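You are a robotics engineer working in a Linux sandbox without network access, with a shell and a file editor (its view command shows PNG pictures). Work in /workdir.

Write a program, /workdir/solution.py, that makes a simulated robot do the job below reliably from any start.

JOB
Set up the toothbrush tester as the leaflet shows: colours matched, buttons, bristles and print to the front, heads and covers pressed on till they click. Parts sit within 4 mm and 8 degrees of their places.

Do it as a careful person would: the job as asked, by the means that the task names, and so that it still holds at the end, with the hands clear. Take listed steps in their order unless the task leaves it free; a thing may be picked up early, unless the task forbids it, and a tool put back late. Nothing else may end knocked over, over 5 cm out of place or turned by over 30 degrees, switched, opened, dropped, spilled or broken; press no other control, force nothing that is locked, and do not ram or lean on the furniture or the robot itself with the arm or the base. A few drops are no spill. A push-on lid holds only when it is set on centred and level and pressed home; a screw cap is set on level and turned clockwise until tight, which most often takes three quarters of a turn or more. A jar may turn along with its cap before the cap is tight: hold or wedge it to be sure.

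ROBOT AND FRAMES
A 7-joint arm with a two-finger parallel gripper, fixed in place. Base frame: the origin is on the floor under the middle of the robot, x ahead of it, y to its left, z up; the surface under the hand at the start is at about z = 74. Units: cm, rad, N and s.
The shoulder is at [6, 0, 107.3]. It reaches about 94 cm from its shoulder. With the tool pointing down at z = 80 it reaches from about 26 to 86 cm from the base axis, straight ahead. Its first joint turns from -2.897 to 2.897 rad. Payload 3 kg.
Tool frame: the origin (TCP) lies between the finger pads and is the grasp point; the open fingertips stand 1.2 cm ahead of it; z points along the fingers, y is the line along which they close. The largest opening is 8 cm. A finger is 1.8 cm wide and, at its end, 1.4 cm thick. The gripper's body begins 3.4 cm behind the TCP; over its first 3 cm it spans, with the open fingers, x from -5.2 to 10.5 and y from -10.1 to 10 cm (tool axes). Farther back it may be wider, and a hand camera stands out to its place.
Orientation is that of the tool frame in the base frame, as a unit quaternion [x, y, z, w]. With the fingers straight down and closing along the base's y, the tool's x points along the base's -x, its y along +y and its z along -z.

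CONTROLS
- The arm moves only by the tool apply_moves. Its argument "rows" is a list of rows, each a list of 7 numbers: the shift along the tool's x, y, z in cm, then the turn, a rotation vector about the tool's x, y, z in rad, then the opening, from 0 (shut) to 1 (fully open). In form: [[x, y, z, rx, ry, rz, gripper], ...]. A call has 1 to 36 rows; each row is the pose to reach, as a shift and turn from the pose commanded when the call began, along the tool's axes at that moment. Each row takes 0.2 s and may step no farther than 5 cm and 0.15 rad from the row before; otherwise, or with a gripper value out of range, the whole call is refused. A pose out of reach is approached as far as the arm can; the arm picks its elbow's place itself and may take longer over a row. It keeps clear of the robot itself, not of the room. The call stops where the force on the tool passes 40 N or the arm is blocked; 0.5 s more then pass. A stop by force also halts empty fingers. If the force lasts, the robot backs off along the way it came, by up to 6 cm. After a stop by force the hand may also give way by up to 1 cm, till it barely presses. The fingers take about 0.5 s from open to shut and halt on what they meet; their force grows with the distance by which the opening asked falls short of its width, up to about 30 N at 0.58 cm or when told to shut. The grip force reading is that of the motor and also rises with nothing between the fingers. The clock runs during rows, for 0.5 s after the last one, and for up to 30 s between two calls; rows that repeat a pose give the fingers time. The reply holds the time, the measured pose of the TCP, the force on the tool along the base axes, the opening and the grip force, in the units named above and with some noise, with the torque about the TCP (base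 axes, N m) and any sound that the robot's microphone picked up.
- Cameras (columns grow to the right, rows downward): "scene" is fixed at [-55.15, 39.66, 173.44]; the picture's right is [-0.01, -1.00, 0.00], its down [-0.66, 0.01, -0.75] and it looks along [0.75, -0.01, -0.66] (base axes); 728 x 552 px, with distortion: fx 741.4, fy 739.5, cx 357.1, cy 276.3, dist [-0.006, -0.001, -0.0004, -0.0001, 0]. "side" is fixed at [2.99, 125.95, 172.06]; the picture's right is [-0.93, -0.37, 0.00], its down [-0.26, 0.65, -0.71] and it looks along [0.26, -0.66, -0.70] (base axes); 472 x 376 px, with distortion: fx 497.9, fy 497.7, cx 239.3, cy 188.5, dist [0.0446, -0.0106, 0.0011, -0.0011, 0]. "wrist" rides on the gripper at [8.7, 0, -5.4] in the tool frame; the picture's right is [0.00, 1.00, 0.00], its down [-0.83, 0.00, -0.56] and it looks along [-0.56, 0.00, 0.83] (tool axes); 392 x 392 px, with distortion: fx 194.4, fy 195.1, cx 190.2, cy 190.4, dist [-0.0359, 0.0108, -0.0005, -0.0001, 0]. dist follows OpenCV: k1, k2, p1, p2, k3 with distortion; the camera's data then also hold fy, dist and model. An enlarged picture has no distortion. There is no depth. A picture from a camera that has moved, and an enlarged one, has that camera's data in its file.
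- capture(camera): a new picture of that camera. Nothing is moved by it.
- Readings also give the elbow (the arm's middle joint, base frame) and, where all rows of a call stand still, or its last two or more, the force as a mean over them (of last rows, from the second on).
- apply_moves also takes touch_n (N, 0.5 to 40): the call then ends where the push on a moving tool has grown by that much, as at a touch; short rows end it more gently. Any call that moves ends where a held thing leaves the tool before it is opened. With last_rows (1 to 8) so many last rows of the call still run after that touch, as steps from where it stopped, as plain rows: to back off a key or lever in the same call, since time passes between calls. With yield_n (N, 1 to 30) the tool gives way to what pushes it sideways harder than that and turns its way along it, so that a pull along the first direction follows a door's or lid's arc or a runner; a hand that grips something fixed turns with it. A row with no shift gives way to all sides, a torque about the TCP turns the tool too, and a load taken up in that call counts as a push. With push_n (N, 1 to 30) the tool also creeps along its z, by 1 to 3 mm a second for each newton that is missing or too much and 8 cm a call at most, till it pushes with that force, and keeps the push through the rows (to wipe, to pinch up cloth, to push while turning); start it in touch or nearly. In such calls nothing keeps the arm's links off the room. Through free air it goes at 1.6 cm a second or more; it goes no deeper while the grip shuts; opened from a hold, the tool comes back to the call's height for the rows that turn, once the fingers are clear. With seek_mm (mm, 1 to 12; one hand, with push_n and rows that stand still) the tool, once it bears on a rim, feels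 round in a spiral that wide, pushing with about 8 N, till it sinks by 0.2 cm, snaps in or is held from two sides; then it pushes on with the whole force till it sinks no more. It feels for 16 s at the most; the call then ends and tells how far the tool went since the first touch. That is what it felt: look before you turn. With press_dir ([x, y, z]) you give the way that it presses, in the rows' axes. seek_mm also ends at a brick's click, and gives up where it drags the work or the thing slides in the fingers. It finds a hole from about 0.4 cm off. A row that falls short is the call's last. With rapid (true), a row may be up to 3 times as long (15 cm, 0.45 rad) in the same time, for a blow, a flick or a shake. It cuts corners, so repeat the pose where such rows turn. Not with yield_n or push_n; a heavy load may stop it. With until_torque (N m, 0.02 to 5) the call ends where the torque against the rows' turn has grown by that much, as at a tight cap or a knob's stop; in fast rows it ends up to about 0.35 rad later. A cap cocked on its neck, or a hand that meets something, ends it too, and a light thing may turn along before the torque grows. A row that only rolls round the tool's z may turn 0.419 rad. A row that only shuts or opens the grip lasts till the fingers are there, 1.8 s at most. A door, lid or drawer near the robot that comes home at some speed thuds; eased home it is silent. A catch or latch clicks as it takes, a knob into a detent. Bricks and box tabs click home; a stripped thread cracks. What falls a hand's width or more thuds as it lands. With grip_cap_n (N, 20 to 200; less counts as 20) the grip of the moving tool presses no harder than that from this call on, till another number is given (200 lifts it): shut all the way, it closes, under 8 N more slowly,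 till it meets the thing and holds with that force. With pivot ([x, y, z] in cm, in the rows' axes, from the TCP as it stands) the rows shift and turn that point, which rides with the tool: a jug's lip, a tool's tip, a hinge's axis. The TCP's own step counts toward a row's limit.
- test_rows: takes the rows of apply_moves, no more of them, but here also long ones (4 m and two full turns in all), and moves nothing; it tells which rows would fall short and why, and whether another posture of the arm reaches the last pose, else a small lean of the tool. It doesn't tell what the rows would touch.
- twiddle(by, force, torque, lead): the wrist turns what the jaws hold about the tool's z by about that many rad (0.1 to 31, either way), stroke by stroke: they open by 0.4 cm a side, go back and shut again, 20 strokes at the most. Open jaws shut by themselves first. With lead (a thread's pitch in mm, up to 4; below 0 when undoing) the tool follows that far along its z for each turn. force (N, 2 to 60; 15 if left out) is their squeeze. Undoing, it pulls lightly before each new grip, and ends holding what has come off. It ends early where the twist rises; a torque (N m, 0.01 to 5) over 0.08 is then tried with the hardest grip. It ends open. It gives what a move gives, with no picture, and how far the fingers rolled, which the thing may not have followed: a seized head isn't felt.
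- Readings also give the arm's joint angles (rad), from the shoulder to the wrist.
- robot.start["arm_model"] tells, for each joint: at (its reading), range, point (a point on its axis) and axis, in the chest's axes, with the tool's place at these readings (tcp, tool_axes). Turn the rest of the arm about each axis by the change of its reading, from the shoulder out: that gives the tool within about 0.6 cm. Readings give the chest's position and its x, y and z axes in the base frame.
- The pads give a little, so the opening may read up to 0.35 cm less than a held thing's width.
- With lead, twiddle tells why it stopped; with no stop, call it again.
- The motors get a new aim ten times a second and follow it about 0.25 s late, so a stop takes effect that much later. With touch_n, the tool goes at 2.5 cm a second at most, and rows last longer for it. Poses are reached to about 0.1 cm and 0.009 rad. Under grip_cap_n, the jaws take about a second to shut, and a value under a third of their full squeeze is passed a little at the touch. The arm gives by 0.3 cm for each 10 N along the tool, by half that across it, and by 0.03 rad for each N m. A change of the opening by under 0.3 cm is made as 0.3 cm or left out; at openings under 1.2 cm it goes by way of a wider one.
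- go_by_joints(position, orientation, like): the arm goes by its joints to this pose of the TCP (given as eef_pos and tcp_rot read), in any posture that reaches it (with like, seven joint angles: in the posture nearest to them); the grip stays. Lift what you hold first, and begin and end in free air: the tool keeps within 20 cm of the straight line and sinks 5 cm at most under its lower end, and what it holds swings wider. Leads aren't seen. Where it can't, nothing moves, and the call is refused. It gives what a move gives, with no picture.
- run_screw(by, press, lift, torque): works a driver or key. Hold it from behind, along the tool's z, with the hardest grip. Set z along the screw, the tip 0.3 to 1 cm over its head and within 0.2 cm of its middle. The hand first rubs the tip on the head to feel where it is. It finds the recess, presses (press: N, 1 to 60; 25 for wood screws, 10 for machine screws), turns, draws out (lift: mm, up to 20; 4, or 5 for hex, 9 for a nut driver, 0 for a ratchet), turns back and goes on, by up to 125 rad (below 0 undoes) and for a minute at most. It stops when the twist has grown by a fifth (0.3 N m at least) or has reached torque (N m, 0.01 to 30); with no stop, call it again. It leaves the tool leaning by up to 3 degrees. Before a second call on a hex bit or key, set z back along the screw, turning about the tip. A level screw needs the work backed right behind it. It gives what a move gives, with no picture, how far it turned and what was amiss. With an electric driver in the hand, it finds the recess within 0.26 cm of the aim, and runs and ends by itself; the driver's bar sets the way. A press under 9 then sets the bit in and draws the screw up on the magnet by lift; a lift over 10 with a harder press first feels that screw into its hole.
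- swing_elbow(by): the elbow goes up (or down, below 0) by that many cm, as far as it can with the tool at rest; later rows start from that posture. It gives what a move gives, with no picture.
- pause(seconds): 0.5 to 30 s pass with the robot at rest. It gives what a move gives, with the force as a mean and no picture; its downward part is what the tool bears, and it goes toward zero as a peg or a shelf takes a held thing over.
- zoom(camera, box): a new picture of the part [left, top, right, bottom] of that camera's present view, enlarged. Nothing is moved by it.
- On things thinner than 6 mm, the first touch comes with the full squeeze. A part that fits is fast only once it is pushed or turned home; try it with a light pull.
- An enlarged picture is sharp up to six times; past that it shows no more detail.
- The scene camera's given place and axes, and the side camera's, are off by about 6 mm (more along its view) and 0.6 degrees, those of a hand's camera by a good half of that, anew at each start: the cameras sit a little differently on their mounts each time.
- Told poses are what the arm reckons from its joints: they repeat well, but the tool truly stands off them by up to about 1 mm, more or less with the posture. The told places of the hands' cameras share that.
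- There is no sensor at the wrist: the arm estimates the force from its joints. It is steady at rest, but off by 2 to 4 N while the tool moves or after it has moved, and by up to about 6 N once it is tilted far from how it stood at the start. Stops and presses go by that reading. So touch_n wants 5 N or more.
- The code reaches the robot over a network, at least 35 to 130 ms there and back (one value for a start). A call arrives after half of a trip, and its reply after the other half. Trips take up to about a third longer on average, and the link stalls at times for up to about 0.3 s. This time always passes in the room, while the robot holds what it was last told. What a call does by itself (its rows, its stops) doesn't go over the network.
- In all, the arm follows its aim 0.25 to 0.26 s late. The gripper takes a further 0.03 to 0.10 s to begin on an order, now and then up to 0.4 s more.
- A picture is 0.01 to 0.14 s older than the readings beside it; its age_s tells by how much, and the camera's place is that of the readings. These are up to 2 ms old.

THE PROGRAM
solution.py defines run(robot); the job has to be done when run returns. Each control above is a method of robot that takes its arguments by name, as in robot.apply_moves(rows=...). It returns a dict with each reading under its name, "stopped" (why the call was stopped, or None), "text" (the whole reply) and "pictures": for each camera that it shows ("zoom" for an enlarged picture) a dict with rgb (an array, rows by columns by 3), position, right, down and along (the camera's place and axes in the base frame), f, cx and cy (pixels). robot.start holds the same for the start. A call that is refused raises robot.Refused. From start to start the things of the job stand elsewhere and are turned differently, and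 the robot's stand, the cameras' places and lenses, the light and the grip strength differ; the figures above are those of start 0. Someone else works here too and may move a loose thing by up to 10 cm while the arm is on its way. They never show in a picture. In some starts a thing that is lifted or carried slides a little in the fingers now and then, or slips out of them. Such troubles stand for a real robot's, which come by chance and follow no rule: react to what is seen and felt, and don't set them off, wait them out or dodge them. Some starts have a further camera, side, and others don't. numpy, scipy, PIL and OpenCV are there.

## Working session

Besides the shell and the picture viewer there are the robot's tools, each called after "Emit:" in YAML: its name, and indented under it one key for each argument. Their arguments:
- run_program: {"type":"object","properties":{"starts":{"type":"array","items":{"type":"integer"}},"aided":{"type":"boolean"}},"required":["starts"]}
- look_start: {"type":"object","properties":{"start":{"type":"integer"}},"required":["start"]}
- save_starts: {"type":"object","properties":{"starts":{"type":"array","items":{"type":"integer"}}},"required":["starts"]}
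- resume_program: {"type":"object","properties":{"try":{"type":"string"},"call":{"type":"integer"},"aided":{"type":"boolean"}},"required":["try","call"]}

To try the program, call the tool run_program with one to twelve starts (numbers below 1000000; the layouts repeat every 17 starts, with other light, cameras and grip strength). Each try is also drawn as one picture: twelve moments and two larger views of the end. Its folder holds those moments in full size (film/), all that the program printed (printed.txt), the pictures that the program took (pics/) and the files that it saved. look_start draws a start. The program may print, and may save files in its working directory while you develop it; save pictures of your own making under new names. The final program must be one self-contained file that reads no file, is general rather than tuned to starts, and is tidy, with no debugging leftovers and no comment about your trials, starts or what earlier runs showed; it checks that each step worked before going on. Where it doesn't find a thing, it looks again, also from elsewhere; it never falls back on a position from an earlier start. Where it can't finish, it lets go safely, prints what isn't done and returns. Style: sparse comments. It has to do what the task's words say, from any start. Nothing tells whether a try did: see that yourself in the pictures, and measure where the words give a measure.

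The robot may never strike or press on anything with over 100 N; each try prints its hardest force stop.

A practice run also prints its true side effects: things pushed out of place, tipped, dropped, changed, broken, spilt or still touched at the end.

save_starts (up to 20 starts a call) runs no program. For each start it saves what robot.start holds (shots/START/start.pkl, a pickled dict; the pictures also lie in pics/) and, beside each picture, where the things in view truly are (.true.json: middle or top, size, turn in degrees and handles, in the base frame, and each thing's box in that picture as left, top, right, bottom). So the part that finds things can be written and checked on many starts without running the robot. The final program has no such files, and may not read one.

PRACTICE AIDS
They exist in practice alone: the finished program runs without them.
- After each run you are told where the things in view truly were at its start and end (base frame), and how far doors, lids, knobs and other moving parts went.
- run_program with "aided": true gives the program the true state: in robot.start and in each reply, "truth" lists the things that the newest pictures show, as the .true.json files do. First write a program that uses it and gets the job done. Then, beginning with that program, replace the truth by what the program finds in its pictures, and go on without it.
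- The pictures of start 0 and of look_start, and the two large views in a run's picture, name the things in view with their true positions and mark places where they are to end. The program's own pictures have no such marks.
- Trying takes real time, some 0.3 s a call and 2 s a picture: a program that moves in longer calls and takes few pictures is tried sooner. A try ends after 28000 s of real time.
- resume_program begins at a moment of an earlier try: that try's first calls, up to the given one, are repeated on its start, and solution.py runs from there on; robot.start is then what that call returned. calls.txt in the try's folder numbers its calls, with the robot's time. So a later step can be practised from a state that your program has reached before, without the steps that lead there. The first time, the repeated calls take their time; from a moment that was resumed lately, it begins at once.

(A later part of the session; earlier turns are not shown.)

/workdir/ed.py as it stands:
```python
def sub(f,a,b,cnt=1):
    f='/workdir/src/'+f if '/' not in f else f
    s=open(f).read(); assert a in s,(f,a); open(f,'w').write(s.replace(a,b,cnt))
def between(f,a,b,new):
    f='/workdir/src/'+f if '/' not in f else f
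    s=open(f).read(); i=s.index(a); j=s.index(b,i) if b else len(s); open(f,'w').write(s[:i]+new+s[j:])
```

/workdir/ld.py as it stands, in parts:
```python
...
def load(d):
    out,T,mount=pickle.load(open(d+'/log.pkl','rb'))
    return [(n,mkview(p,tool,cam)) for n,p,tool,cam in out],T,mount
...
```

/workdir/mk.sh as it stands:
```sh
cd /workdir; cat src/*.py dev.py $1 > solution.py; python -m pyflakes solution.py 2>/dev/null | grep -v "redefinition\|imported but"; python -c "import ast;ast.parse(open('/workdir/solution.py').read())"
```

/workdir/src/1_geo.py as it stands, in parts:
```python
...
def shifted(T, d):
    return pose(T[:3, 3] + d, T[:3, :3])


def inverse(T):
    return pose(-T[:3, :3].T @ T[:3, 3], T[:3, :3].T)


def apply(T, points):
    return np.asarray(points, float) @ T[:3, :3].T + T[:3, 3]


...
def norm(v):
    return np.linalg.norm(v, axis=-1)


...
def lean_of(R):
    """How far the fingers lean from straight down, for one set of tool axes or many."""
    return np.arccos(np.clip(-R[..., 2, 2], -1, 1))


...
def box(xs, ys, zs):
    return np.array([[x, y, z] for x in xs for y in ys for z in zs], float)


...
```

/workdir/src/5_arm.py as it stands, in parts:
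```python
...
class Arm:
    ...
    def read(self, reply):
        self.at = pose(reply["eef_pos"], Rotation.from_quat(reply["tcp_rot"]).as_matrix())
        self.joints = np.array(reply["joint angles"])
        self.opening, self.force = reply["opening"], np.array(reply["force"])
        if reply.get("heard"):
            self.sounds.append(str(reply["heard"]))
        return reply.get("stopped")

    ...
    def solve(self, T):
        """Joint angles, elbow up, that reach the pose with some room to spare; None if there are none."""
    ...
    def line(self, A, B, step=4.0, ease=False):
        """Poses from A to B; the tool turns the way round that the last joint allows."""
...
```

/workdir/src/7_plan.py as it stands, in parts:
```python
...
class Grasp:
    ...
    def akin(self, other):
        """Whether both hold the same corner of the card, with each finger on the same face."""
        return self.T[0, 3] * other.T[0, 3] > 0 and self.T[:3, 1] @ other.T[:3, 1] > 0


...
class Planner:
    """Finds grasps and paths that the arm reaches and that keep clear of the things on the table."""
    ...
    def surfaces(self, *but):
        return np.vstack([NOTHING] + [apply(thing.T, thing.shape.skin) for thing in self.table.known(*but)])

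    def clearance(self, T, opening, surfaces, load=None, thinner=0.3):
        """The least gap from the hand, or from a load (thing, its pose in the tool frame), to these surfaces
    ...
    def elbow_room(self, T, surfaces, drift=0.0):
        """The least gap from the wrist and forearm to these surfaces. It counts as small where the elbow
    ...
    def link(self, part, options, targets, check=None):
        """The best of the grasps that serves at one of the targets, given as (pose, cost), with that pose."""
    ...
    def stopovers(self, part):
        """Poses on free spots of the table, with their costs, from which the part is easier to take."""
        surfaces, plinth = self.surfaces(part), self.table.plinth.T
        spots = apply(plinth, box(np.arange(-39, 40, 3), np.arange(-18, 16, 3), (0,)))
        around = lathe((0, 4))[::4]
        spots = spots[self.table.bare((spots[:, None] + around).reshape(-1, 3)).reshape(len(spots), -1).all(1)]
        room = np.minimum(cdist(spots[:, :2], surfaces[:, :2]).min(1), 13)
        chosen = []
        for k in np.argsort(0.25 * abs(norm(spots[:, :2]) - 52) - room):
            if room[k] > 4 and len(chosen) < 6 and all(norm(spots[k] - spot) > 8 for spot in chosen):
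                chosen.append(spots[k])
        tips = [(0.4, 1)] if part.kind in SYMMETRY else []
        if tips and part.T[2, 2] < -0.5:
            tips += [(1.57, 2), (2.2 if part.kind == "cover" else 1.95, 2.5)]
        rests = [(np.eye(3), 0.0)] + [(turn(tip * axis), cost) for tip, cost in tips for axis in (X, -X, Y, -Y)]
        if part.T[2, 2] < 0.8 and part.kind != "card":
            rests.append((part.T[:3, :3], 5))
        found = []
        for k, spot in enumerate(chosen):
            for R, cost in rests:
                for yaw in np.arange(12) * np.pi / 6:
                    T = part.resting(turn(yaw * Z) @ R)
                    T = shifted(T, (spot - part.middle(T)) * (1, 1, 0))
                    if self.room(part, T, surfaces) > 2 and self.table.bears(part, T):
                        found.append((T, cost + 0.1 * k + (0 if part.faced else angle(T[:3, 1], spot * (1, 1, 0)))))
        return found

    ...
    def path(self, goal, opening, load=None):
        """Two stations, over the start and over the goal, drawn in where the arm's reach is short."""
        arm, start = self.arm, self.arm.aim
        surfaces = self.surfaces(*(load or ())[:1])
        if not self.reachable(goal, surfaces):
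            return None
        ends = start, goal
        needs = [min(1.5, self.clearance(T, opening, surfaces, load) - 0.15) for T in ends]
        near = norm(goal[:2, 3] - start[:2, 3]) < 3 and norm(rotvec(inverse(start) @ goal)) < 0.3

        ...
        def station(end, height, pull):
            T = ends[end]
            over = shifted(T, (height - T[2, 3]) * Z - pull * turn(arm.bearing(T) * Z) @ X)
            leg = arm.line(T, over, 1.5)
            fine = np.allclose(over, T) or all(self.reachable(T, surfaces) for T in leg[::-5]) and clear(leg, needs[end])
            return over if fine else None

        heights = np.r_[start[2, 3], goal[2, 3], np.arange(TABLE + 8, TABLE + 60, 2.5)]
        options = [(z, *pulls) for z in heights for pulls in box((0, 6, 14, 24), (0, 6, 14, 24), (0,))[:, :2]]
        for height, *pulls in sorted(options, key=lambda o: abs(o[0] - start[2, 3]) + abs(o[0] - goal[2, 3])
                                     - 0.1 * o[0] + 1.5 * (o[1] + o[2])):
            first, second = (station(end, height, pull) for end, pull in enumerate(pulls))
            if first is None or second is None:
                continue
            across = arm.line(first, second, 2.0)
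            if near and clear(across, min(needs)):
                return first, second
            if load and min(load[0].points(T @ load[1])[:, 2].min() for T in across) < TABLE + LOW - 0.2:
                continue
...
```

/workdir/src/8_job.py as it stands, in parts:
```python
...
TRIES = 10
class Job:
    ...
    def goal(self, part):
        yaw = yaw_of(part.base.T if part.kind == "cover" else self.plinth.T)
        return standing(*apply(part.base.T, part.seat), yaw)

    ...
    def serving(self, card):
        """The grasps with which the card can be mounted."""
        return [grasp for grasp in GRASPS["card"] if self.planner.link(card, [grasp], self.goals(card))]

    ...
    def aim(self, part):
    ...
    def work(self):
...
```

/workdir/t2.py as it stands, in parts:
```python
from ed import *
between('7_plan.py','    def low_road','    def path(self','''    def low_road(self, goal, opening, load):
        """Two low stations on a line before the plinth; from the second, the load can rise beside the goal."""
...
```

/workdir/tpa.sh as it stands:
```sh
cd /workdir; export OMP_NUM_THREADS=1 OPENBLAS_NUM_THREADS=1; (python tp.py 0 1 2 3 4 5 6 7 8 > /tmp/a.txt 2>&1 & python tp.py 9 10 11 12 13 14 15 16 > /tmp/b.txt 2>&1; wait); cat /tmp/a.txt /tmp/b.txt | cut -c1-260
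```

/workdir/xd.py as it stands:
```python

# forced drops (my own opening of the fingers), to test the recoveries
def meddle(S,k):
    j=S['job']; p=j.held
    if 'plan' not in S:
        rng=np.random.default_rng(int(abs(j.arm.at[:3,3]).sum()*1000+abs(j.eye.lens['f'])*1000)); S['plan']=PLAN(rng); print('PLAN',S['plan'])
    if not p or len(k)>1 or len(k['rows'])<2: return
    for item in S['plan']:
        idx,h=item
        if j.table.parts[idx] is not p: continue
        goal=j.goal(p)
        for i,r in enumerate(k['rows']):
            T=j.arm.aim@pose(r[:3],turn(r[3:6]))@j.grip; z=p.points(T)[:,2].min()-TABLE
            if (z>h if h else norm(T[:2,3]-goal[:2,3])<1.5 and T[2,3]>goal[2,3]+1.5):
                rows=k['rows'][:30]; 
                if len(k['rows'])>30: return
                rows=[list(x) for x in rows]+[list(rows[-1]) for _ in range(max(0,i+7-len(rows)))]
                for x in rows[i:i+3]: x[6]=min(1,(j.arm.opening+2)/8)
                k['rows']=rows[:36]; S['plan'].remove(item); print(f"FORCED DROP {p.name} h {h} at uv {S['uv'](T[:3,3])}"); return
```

```bash
cd /workdir; cat > /tmp/e.py <<'EOF'
from ed import *
sub('7_plan.py','''        options = [(z, *pulls) for z in heights for pulls in box((0, 6, 14, 24), (0, 6, 14, 24), (0,))[:, :2]]
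        for height, *pulls in sorted(options, key=lambda o: abs(o[0] - start[2, 3]) + abs(o[0] - goal[2, 3])
                                     - 0.1 * o[0] + 1.5 * (o[1] + o[2])):''','''        options = product(heights, (0, 6, 14, 24, -15), (0, 6, 14, 24, -15))
        for height, *pulls in sorted(options, key=lambda o: abs(o[0] - start[2, 3]) + abs(o[0] - goal[2, 3])
                                     - 0.1 * o[0] + 1.5 * (abs(o[1]) + abs(o[2]))):''')
sub('7_plan.py','"""Two stations, over the start and over the goal, drawn in where the arm\'s reach is short."""','"""Two stations, over the start and over the goal, drawn in or out where the arm\'s reach needs it."""')
sub('7_plan.py','''        chosen = []
        for k in np.argsort(0.25 * abs(norm(spots[:, :2]) - 52) - room):''','''        chosen, depth = [], apply(inverse(plinth), spots)[:, 1]
        for k in np.argsort(0.25 * abs(norm(spots[:, :2]) - 52) + 0.3 * abs(depth + 10) - room):''')
EOF
PYTHONPATH=. python /tmp/e.py; sh mk.sh; export OMP_NUM_THREADS=1 OPENBLAS_NUM_THREADS=1; (timeout 550 python tk.py 1 14 > /tmp/a.txt 2>&1 & timeout 550 python tk.py 2 14 > /tmp/b.txt 2>&1; wait); cat /tmp/a.txt /tmp/b.txt | cut -c1-220
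```

```text
0 OK  8 [ 43. -13.] 1 341 r62 5s SLID[ 44. -20.] scar[9,0.97!] | 
1 OK  4 [  5. -18.] 1 194 r39 8s SLID[ 26. -20.] scar[9,1.20!] | 
2 OK  12 [-23.  12.] -1 175 r71 5s SLID[-50. -20.] scar[9,0.97] | 
3 BAD 4 [-34.  15.] 1 246 r81 6s SURVEY SURVEY SURVEY | there is no way to slide the card to the table's edge; there is no way
4 OK  12 [-30.  14.] 1 69 r75 6s SLID[-48. -20.] scar[-9,0.97!] gap3.8 | 
5 OK  8 [48. -9.] -1 26 r68 6s SLID[ 48. -20.] scar[-9,1.20!] | 
6 BAD 4 [-23.  12.] -1 46 r74 8s SLID[-34.  14.] SURVEY SURVEY SURVEY | there is no way to slide the card to the table's edge; there is no way
7 OK  11 [-28.  -7.] -1 113 r57 4s SLID[-30. -20.] scar[-9,0.97!] gap2.5 | 
8 OK  12 [-46.   1.] 1 103 r71 5s SLID[-46. -20.] scar[-9,1.08!] | 
9 OK  16 [-46.  -7.] -1 359 r73 4s SLID[-46. -20.] scar[-9,0.97!] | 
10 OK  6 [-36. -10.] -1 140 r66 35s SLID[-36. -20.] scar[-9,0.00!] DOWN[-24. -12.] RE[-9,0.97] SURVEY FEWVIEWS | there is no way to bring the card
11 OK  9 [-24. -16.] 1 194 r43 8s SLID[-22. -20.] scar[9,0.97!] gap3.8 | 
12 BAD 16 [-33.  20.] 1 184 r91 5s SURVEY SURVEY SURVEY | there is no way to slide the card to the table's edge; there is no way
13 OK  2 [ 42. -18.] -1 130 r58 5s SLID[ 44. -20.] scar[-9,0.97!] | 
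0 OK  14 [-38. -11.] 1 318 r50 5s SLID[-38. -20.] scar[9,0.30!] gap3.5 DOWN[-39.  -9.] RE[9,0.97] | 
1 OK  8 [-27. -15.] -1 14 r57 5s SLID[-28. -20.] scar[-9,0.97!] | 
2 BAD 8 [-47.  15.] -1 40 r92 1s SURVEY SURVEY SURVEY | the camera does not get at the card; the camera does not get at the ca
3 OK  14 [-47. -13.] -1 76 r54 3s SLID[-48. -20.] scar[-9,0.97!] | 
4 OK  13 [ 45. -17.] -1 201 r74 10s SLID[ 44. -20.] scar[9,0.00] gap3.9 DOWN[-24. -12.] RE[9,0.97] | 
5 OK  15 [-38. -19.] 1 326 r61 6s SLID[-40. -20.] scar[9,0.00] DOWN[-18. -18.] RE[9,0.97] | 
6 OK  14 [-37. -11.] -1 298 r49 11s SLID[-44. -20.] scar[9,1.20] gap3.9 SURVEY FEWVIEWS | there is no way to bring the card
7 OK  1 [ 44. -18.] 1 262 r58 5s SLID[ 44. -20.] scar[9,1.20!] | 
8 BAD 13 [-47.  18.] 1 344 r92 1s SURVEY SURVEY SURVEY | the camera does not get at the card; the camera does not get at the ca
9 OK  2 [-46. -17.] 1 317 r53 6s SLID[-46. -20.] scar[9,0.00] DOWN[-39. -18.] RE[9,0.97] | 
10 BAD 11 [-34.  19.] -1 34 r83 5s SURVEY SURVEY SURVEY | there is no way to slide the card to the table's edge; there is no way
11 OK  11 [ 34. -12.] -1 359 r56 4s SLID[ 34. -20.] scar[9,0.97] | 
12 OK  13 [-44.  -2.] -1 263 r73 5s SLID[-46. -20.] scar[9,1.20] | 
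13 OK  12 [ 20. -17.] 1 237 r46 7s SLID[ 22. -20.] scar[9,1.08!] | 
```

```bash
cd /workdir; cat tp.py; cat > /tmp/dbg.py <<'EOF'
import sys
sys.argv=['tk.py','2','14','6']
import tp
from tp import *
p0=Planner.path
def path(self,goal,opening,load=None):
    r=p0(self,goal,opening,load)
    if r is None and load:
        a=self.arm; S=self.surfaces(load[0]); P=self.table.plinth.T
        print('FAIL start',a.aim[:3,3].round(1),'lean',lean_of(a.aim).round(2),'goal',goal[:3,3].round(1),lean_of(goal).round(2),'reach',self.elbow_room(goal,S),self.elbow_room(a.aim,S), 'q',a.solve(a.aim),a.solve(goal))
        for z in (105,115,125):
            A=shifted(a.aim,(z-a.aim[2,3])*Z); B=shifted(goal,(z-goal[2,3])*Z)
            L=a.line(A,B,2.0); print(z,[round(float(self.elbow_room(T,S,4)),1) for T in L[::3]]); print([round(float(self.clearance(T,opening,S,load)),1) for T in L[::3]])
    return r
Planner.path=path
exec(open('tk.py').read())
EOF
PYTHONPATH=. python /tmp/dbg.py
```

```text
# offline planner test with perfect perception
from ld import *
import traceback,ld,sys,time,io,contextlib
L=pickle.load(open('layouts.pkl','rb'))
class Fake(Job):
    def __init__(s,n,verbose=False):
        st=pickle.load(open(f'shots/{n}/start.pkl','rb'))
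        class R:
            start=st; Refused=KeyboardInterrupt
        s.arm=a=Arm(R); s.eye=Eye.__new__(Eye); s.eye.arm=a; s.eye.shoot=lambda *x,**k:None; s.eye.wide=lambda *x:None
        s.table=t=Table(); s.planner=Planner(a,t); s.plinth=t.plinth; s.held=s.grip=None; s.attempts=0; s.log=[]; s.first_bearing=a.bearing(a.at)
        pool=list(L[n])
        for th in [t.plinth,t.leaflet,*t.holders.values(),*t.parts]:
            x=[p for p in pool if p[:2]==(th.kind,th.ink)][0]; pool=[p for p in pool if p is not x]; th.T=x[2].copy()
        for k in range(3):
            c,h,e,o=t.parts[k:12:3]; c.base,c.seat=t.plinth,(POCKETS[k],-1.2,2.3); h.base,h.seat=c,(0,0,2.2); e.base,e.seat=h,(0,0,13.); o.base,o.seat=e,(0,-.3,5.1)
        t.parts[-1].base,t.parts[-1].seat=t.plinth,(0,4.6,1.2)
        first=[(x,x.T) for x in t.known()]
        def bare(p):
            q=apply(inverse(t.plinth.T),p); ok=(q[:,1]>-23)&(abs(q[:,0])<55)&(q[:,1]<30)
            for x in t.known():
                if x is not s.held and x.kind not in SYMMETRY: ok&=~x.hides(np.r_[x.middle()[:2],300],p*(1,1,0)+73.9*Z)
            return ok
        t.bare=bare
        def follow(poses,**o):
            for T in poses[::2]+poses[-1:]:
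                if a.solve(T) is None: s.log.append('UNREACH'+(':'+'<'.join(f.name for f in traceback.extract_stack()[-2:-6:-1])+str(apply(inverse(t.plinth.T),T[:3,3]).round())+str(round(lean_of(T),2)) if os.environ.get('U') else '')); break
            a.at=poses[-1].copy(); a.aim=a.at.copy(); a.opening=max(a.width,s.want); return True
        def byj(T,like): a.at=T.copy(); a.aim=T.copy(); s.log.append('JOINTS'); return True
        a.follow=follow; s.want=0; a.raise_elbow=lambda:True; a.by_joints=byj
    def approach(s,p,d):
        g=Job.approach(s,p,d); s.want=g.width; s.log.append(f'{p.ink[0]}{p.kind[:3]}'+(f'[{g.T[0,3]:.0f},{angle(g.T[:3,2],-Z):.2f}{"" if g.cost<2 else "!"}]' if p.kind=='card' else '')+('n' if g.play<1 else '')+('s' if g.skew else '')+(' t%.2f'%angle(g.T[:3,2],-Z) if angle(g.T[:3,2],-Z)>.3 and p.kind!='card' else '')+(' gap%.1f'%s.planner.elbow_room(g.tool(p.T),s.planner.surfaces(p)) if s.planner.elbow_room(g.tool(p.T),s.planner.surfaces(p))<4 else '')); return g
    def sight(s,*a): return True
    def sight_held(s): s.check_grip(); return True
    def examine(s,p): s.views_of(p,3,3)
    def clicked(s): return True
    def survey(s): s.log.append('SURVEY'); s.withdraw(); n=len(s.overview()); s.log+=['FEWVIEWS']*(n<5)
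    def prepare(s): s.arm.through([shifted(s.arm.at,max(0,TABLE+40-s.arm.at[2,3])*Z)]); n=len(s.overview()); s.log+=['FEWVIEWS']*(n<5)
    def set_down(s,p,T): s.log.append('DOWN%s'%apply(inverse(s.plinth.T),T[:3,3])[:2].round()); Job.set_down(s,p,T); p.T=T; s.last=T
    def let_go(s):
        p=s.held; s.want=0; Job.let_go(s)
        if p.kind in SYMMETRY and p.T[2,3]<TABLE+4 and p.fallen:
            R=p.T[:3,:3]; k=np.argmax(abs(R[2])); d=R[:,k]*np.sign(R[2,k]); w=np.cross(d,Z); T=p.resting(turn(w/max(norm(w),1e-9)*angle(d,Z))@R); p.T=shifted(T,(p.middle()-p.middle(T))*(1,1,0))
    def put(s): pass
    def regrip(s,c,T): Job.regrip(s,c,T); g=inverse(s.grip); s.log.append(f'RE[{g[0,3]:.0f},{angle(g[:3,2],-Z):.2f}]')
    def drag(s,p,*a): s.log.append('DRAG'+p.name); s.want=0; Job.drag(s,p,*a)
    def confirm(s,p,*a):
        p.T=s.goal(p); p.done=True
        if p.kind=='card': s.views_of(p,1,3)
if __name__=='__main__':
    for n in map(int,sys.argv[1:]) if sys.argv[1:] else range(17):
        t0=time.time(); j=Fake(n); o=io.StringIO()
        with contextlib.redirect_stdout(o): j.work()
        print(n,f'{time.time()-t0:.0f}s',*[x for x in j.log if len(x)!=4 or x.isupper()],'|',o.getvalue().strip().replace('\n','; ')[:200],flush=True)Traceback (most recent call last):
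  File "/tmp/dbg.py", line 3, in <module>
    import tp
  File "/workdir/tp.py", line 2, in <module>
    from ld import *
  File "/workdir/ld.py", line 2, in <module>
    exec(''.join(open(f).read() for f in sorted(glob.glob('/workdir/src/[1-8]*.py'))))
    ~~~~^^^^^^^^^^^^^^^^^^^^^^^^^^^^^^^^^^^^^^^^^^^^^^^^^^^^^^^^^^^^^^^^^^^^^^^^^^^^^^
  File "<string>", line 10, in <module>
ModuleNotFoundError: No module named 'cv2'
```

```bash
cd /workdir; echo $PYTHONPATH; cp /tmp/dbg.py dbg.py; python dbg.py
```

```text
FAIL start [38.5  8.6 80.2] lean 1.57 goal [ 25.4 -54.   96. ] 1.33 reach 8.832750755819193 6.897345604732802 q [ 0.893  0.645  0.     2.527 -1.31   1.563 -1.541] [-1.533  0.761  0.     1.467  0.877  1.958 -2.463]
105 [6.6, -1.0, -1.0, -1.0, -1.0, -1.0, -1.0, -1.0, -1.0, -1.0, 9.5, 10.7, 11.0, 8.8]
[20.6, 21.0, 21.1, 15.8, 13.7, 12.8, 11.4, 8.2, 4.2, 1.9, 1.4, 2.0, 3.7, 4.7]
115 [4.3, 1.4, -1.0, -1.0, -1.0, -1.0, -1.0, -1.0, -1.0, 6.2, 8.3, 10.4, 10.6, 8.1]
[30.6, 31.0, 31.1, 20.1, 19.3, 18.9, 17.3, 14.8, 12.1, 10.0, 8.7, 7.9, 7.2, 6.2]
125 [3.1, 0.7, -1.5, -2.9, -1.0, -2.1, -0.6, 1.4, 3.6, 5.7, 7.8, 9.9, 9.5, 6.7]
[40.6, 41.0, 41.1, 38.0, 36.1, 21.9, 21.7, 21.4, 20.0, 18.2, 16.4, 15.3, 15.2, 14.4]
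there is no way to bring the card
6 OK  14 [-37. -11.] -1 298 r49 10s SLID[-44. -20.] scar[9,1.20] gap3.9 SURVEY FEWVIEWS | 
```

```bash
cd /workdir; rm dbg.py; cat > /tmp/e.py <<'EOF'
from ed import *
sub('7_plan.py','(0, 6, 14, 24, -15), (0, 6, 14, 24, -15))','(0, 6, 14, 24), (0, 6, 14, 24))')
sub('7_plan.py','1.5 * (abs(o[1]) + abs(o[2]))','1.5 * (o[1] + o[2])')
sub('7_plan.py','drawn in or out where the arm\'s reach needs it."""','drawn in where the arm\'s reach is short."""')
EOF
python /tmp/e.py; sh mk.sh; sh tpa.sh
cat > xd3.py <<'EOF'
def PLAN(rng): return [(12,[0,5,10,16][rng.integers(4)])]
def experiment(robot):
    j=Job(robot)
    for p in j.table.parts[:12]: p.tries=TRIES
    j.work()
EOF
```

```text
0 23s scar[9,0.00] DOWN[  9. -18.] UNREACH RE[9,1.20] SURVEY UNREACH UNREACH JOINTS FEWVIEWS | there is no way to bring the card; the tester is set up
1 38s scar[9,0.00] DOWN[-24. -12.] RE[9,0.97] SURVEY FEWVIEWS | there is no way to bring the card; the tester is set up
2 23s wcra gap2.6 scar[9,0.00] DOWN[-39. -18.] RE[9,0.97] | the tester is set up
3 29s wcra gap2.6 scar[9,0.00] DOWN[-33. -18.] RE[9,0.97] | the tester is set up
4 17s scar[9,0.97] gap2.6 | the tester is set up
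5 31s scar[9,0.00] gap3.9 DOWN[-18. -18.] RE[9,0.97] | the tester is set up
6 40s tcov gap4.0 scar[9,0.00] DOWN[-24. -12.] RE[9,0.97] SURVEY FEWVIEWS | there is no way to bring the card; the tester is set up
7 43s scar[9,0.00] DOWN[-24. -12.] RE[9,0.97] SURVEY FEWVIEWS | there is no way to bring the card; the tester is set up
8 54s DOWN[-24. -15.] DOWN[-39. -18.] DOWN[ -9. -18.] wcra t0.55 gap3.2 DOWN[  6. -18.] scar[9,0.97] | the tester is set up
9 26s tcov gap3.3 scar[9,0.00] DOWN[ 36. -12.] RE[9,0.97] | the tester is set up
10 18s FEWVIEWS tcov gap3.6 scar[9,0.97] | the tester is set up
11 33s bcov t0.50 gap2.9 scar[9,0.00] DOWN[-27. -12.] RE[9,0.97] | the tester is set up
12 27s bcovn t0.50 gap2.0 scar[9,0.00] DOWN[-39. -18.] RE[9,0.97] | the tester is set up
13 32s scar[9,0.00!]s DOWN[-24. -12.] RE[9,0.97] | the tester is set up
14 28s phea gap4.0 scar[9,0.00] DOWN[-39.  -9.] RE[9,0.97] | the tester is set up
15 30s wcra gap2.9 tcov gap3.9 DRAGpink cover scar[9,0.00] DOWN[-18. -18.] RE[9,0.97] | the tester is set up
16 46s DOWN[-33. -18.] scar[-9,0.00!] DOWN[-24. -18.] RE[-9,0.97] | the tester is set up
```

```bash
cd /workdir; cp -r src /tmp/src_new; cat > /tmp/e.py <<'EOF'
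from ed import *
sub('7_plan.py',' + 0.3 * abs(depth + 10)',' + 0.0 * abs(depth + 10)')
EOF
python /tmp/e.py; sh tpa.sh; echo; mv src /tmp/src_cur; cp -r src_old6 src; sh tpa.sh; rm -r src; mv /tmp/src_cur src
```

```text
0 26s scar[9,0.00] DOWN[  9. -18.] UNREACH RE[9,1.20] SURVEY UNREACH UNREACH JOINTS FEWVIEWS | there is no way to bring the card; the tester is set up
1 32s scar[9,0.00] DOWN[-24. -18.] RE[9,0.97] | the tester is set up
2 25s wcra gap2.6 scar[9,0.00] DOWN[-24.   9.] RE[9,0.97] | the tester is set up
3 31s wcra gap2.6 scar[9,0.00] DOWN[-33. -18.] RE[9,0.97] | the tester is set up
4 18s scar[9,0.97] gap2.6 | the tester is set up
5 30s scar[9,0.00] gap3.9 DOWN[-18. -18.] RE[9,0.97] | the tester is set up
6 29s tcov gap4.0 scar[9,0.00] DOWN[-24. -18.] RE[9,0.97] | the tester is set up
7 31s scar[9,0.00] DOWN[-24. -18.] RE[9,0.97] | the tester is set up
8 58s DOWN[-24. -18.] DOWN[-39. -18.] DOWN[ -9. -18.] wcra t0.55 gap3.2 DOWN[  6. -18.] scar[9,0.97] | the tester is set up
9 26s tcov gap3.3 scar[9,0.00] DOWN[ 39. -18.] RE[9,0.97] | the tester is set up
10 20s FEWVIEWS tcov gap3.6 scar[9,0.97] | the tester is set up
11 38s bcov t0.50 gap2.9 scar[9,0.00] DOWN[-27. -12.] RE[9,0.97] | the tester is set up
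12 29s bcovn t0.50 gap2.0 scar[9,0.00] DOWN[-39. -18.] RE[9,0.97] | the tester is set up
13 30s scar[9,0.00!]s DOWN[-30. -18.] RE[9,0.97] | the tester is set up
14 31s phea gap4.0 scar[9,0.00] DOWN[-39.  -9.] RE[9,0.97] | the tester is set up
15 30s wcra gap2.9 tcov gap3.9 DRAGpink cover scar[9,0.00] DOWN[-18. -18.] RE[9,0.97] | the tester is set up
16 47s DOWN[-33. -18.] scar[-9,0.00!] DOWN[-24. -18.] RE[-9,0.97] | the tester is set up

0 26s scar[9,0.00] DOWN[  9. -18.] RE[9,0.97] | the tester is set up
1 32s scar[9,0.00] DOWN[-24. -18.] RE[9,0.97] | the tester is set up
2 24s wcra gap2.6 scar[9,0.00] DOWN[-24.   9.] RE[9,0.97] | the tester is set up
3 32s wcra gap2.6 scar[9,0.00] DOWN[-33. -18.] RE[9,0.97] | the tester is set up
4 20s scar[9,0.97] gap2.6 | the tester is set up
5 27s scar[9,0.00] gap3.9 DOWN[-18. -18.] RE[9,0.97] | the tester is set up
6 26s tcov gap4.0 scar[9,0.00] DOWN[-24. -18.] RE[9,0.97] | the tester is set up
7 29s scar[9,0.00] DOWN[-24. -18.] RE[9,0.97] | the tester is set up
8 57s DOWN[-24. -18.] DOWN[-39. -18.] DOWN[ -9. -18.] wcra t0.55 gap3.2 DOWN[  6. -18.] scar[9,0.97] | the tester is set up
9 26s tcov gap3.3 scar[9,0.00] DOWN[ 39. -18.] RE[9,0.97] | the tester is set up
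10 22s FEWVIEWS tcov gap3.6 scar[9,0.97] | the tester is set up
11 33s bcov t0.50 gap2.9 scar[9,0.00] DOWN[-27. -12.] RE[9,0.97] | the tester is set up
12 33s DRAGblack cover bcov gap3.7 scar[9,0.00] DOWN[-39. -18.] RE[9,0.97] | the tester is set up
13 30s scar[9,0.00!]s DOWN[-30. -18.] RE[9,0.97] | the tester is set up
14 29s phea gap4.0 scar[9,0.00] DOWN[-39.  -9.] RE[9,0.97] | the tester is set up
15 29s wcra gap2.9 tcov gap3.9 DRAGpink cover scar[9,0.00] DOWN[-18. -18.] RE[9,0.97] | the tester is set up
16 36s DOWN[-33. -18.] scar[-9,0.00!] DOWN[-24. -18.] RE[-9,0.97] | the tester is set up
```

```bash
cd /workdir; cat > /tmp/e.py <<'EOF'
from ed import *
sub('7_plan.py',' + 0.0 * abs(depth + 10)','')
sub('7_plan.py','chosen, depth = [], apply(inverse(plinth), spots)[:, 1]','chosen = []')
EOF
python /tmp/e.py; diff src_old6/8_job.py src/8_job.py; diff src_old6/5_arm.py src/5_arm.py; U=1 python tp.py 0
```

```text
63c63
<                 self.held, part.T, part.fallen, part.refuted = None, None, True, ()
---
>                 self.held, part.T, part.lost, part.fallen, part.refuted = None, None, part.T, True, ()
200a201,204
>     def serving(self, card):
>         """The grasps with which the card can be mounted."""
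>         return [grasp for grasp in GRASPS["card"] if self.planner.link(card, [grasp], self.goals(card))]
> 
202,207c206,207
<         """A grasp of the same corner that serves for mounting the card, and to which the hand can turn at T."""
<         surfaces = self.planner.surfaces(card)
<         options = [other for other in GRASPS["card"]
<                    if other.T[:3, 1] @ grasp.T[:3, 1] > 0 and other.T[0, 3] * grasp.T[0, 3] > 0]
<         options = [other for other in options if self.planner.link(card, [other], self.goals(card))]
<         return self.planner.link(card, options, [(T, 0)])
---
>         """A grasp that serves for mounting the card, and to which the hand can turn as the card stands at T."""
>         return self.planner.link(card, [other for other in self.serving(card) if other.akin(grasp)], [(T, 0)])
244c244
<                 if not self.go(shifted(grasp.tool(part.T), HOVER * Z)):
---
>                 if not self.go(backed(grasp.tool(part.T), HOVER)):
245a246,247
>                 if level(self.arm.at):
>                     return grasp
259a262,263
>         if part.kind == "card" and abs(part.T[2, 1]) > 0.7:
>             return self.slide(part)
282a287,305
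>     def slide(self, card):
>         """Slides a card that lies flat towards the table's edge, with the open fingertips on its face."""
>         arm = self.arm
>         self.table.find_edge()
>         if self.table.edge is None:
>             raise Trouble("the table's edge was not found")
>         serving = self.serving(card)
>         options = [grasp for grasp in GRASPS["card"] if any(map(grasp.akin, serving))]
>         tools = self.planner.stroke(card, self.planner.way_to_edge(card, options))
>         if len(tools) < 2:
>             raise Trouble("there is no way to slide the card to the table's edge")
>         arm.jaws(8)
>         self.reach(shifted(tools[0], HOVER * Z), "the card")
>         arm.trim(shifted(tools[0], -0.3 * Z), 0.3, touch_n=7)
>         for T in tools[1:]:
>             arm.press(arm.line(arm.aim, shifted(T, (arm.aim[2, 3] - T[2, 3]) * Z), 0.7), push_n=8)
>         arm.shift(HOVER * Z, 0.5)
>         card.T = tools[-1] @ inverse(tools[0]) @ card.T
> 
289c312
<         arm.trim(shifted(tool, (HOVER - 0.5) * Z))
---
>         arm.trim(backed(tool, HOVER - 0.5))
296c319
<             arm.shift(HOVER * Z)
---
>             arm.through([backed(arm.aim, HOVER)], 1.0)
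497,498c520,521
<             found = best_fit(self.views_of(part, 1, 3), part, starts, (0.5, 0.5, 0.3, 0.05, 0.05, 0.1), 0.7,
<                              self.table.known())
---
>             views = self.views_of(part, 1, 3)
>             found = best_fit(views, part, starts, (0.5, 0.5, 0.3, 0.05, 0.05, 0.1), 0.7, self.table.known())
502a526,527
>             if part.kind == "card" and part.lost is not None:
>                 self.table.tell_front(views, part)
50,53c50,53
<     def roll(self, T):
<         """About what the last joint reads at this pose."""
<         middle = self.limits[6].mean()
<         return middle + wrap(self.bearing(T) + np.pi - twist_of(T) - middle)
---
>     def roll(self, T, near=None):
>         """What the last joint would read at this pose, were the fingers to point straight down."""
>         near = self.limits[6].mean() if near is None else near
>         return near + wrap(self.bearing(T) + np.pi - twist_of(T) - near)
59a60
>         middle = self.limits[6].mean()
64c65
<                 return q
---
>                 return q if low[6] < q[6] < high[6] else None
67c68,69
<             q = np.clip(q + step / max(1, norm(step) / 0.5), low, high)
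---
>             q = q + step / max(1, norm(step) / 0.5)
>             q = np.r_[np.clip(q, low, high)[:6], middle + wrap(q[6] - middle)]
75c77,78
<             spin = sweep - self.roll(B) + self.roll(A)
---
>             first, last = (self.roll(T, None if q is None else q[6]) for T, q in ((A, self.solve(A)), (B, self.solve(B))))
>             spin = sweep - last + first
0 23s scar[9,0.00] DOWN[  9. -18.] UNREACH:trim<regrip<regrip<deliver[  0. -20.  12.]0.36 RE[9,1.20] SURVEY UNREACH:through<withdraw<survey<attempt[  0. -20.  20.]1.2 UNREACH:through<withdraw<survey<attempt[  0. -20.  24.]1.2 JOINTS FEWVIEWS | there is no way to bring the card; the tester is set up
```

```bash
cd /workdir; cat > /tmp/e.py <<'EOF'
from ed import *
sub('8_job.py','''        return self.planner.link(card, [other for other in self.serving(card) if other.akin(grasp)], [(T, 0)])
''','''
        def turns_to(other, _):
            return all(self.arm.solve(tool) is not None for tool in self.arm.line(T @ grasp.T, T @ other.T))

        return self.planner.link(card, list(filter(grasp.akin, self.serving(card))), [(T, 0)], turns_to)
''')
EOF
python /tmp/e.py; sh tpa.sh; sh mk.sh "xd.py xd3.py"
```

```text
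0 25s scar[9,0.00] DOWN[  9. -18.] RE[9,0.97] | the tester is set up
1 30s scar[9,0.00] DOWN[-24. -18.] RE[9,0.97] | the tester is set up
2 23s wcra gap2.6 scar[9,0.00] DOWN[-24.   9.] RE[9,0.97] | the tester is set up
3 31s wcra gap2.6 scar[9,0.00] DOWN[-33. -18.] RE[9,0.97] | the tester is set up
4 17s scar[9,0.97] gap2.6 | the tester is set up
5 28s scar[9,0.00] gap3.9 DOWN[-18. -18.] RE[9,0.97] | the tester is set up
6 26s tcov gap4.0 scar[9,0.00] DOWN[-24. -18.] RE[9,0.97] | the tester is set up
7 29s scar[9,0.00] DOWN[-24. -18.] RE[9,0.97] | the tester is set up
8 51s DOWN[-24. -18.] DOWN[-39. -18.] DOWN[ -9. -18.] wcra t0.55 gap3.2 DOWN[  6. -18.] scar[9,0.97] | the tester is set up
9 26s tcov gap3.3 scar[9,0.00] DOWN[ 39. -18.] RE[9,0.97] | the tester is set up
10 20s FEWVIEWS tcov gap3.6 scar[9,0.97] | the tester is set up
11 35s bcov t0.50 gap2.9 scar[9,0.00] DOWN[-27. -12.] RE[9,0.97] | the tester is set up
12 29s bcovn t0.50 gap2.0 scar[9,0.00] DOWN[-39. -18.] RE[9,0.97] | the tester is set up
13 28s scar[9,0.00!]s DOWN[-30. -18.] RE[9,0.97] | the tester is set up
14 28s phea gap4.0 scar[9,0.00] DOWN[-39.  -9.] RE[9,0.97] | the tester is set up
15 27s wcra gap2.9 tcov gap3.9 DRAGpink cover scar[9,0.00] DOWN[-18. -18.] RE[9,0.97] | the tester is set up
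16 43s DOWN[-33. -18.] scar[-9,0.00!] DOWN[-24. -18.] RE[-9,0.97] | the tester is set up
```

```bash
cd /workdir; cat > xd3.py <<'EOF'
def PLAN(rng): return [(12,[0,5,7,10][rng.integers(4)])]
EOF
sh mk.sh "xd.py xd3.py"
```

```text
(no output)
```

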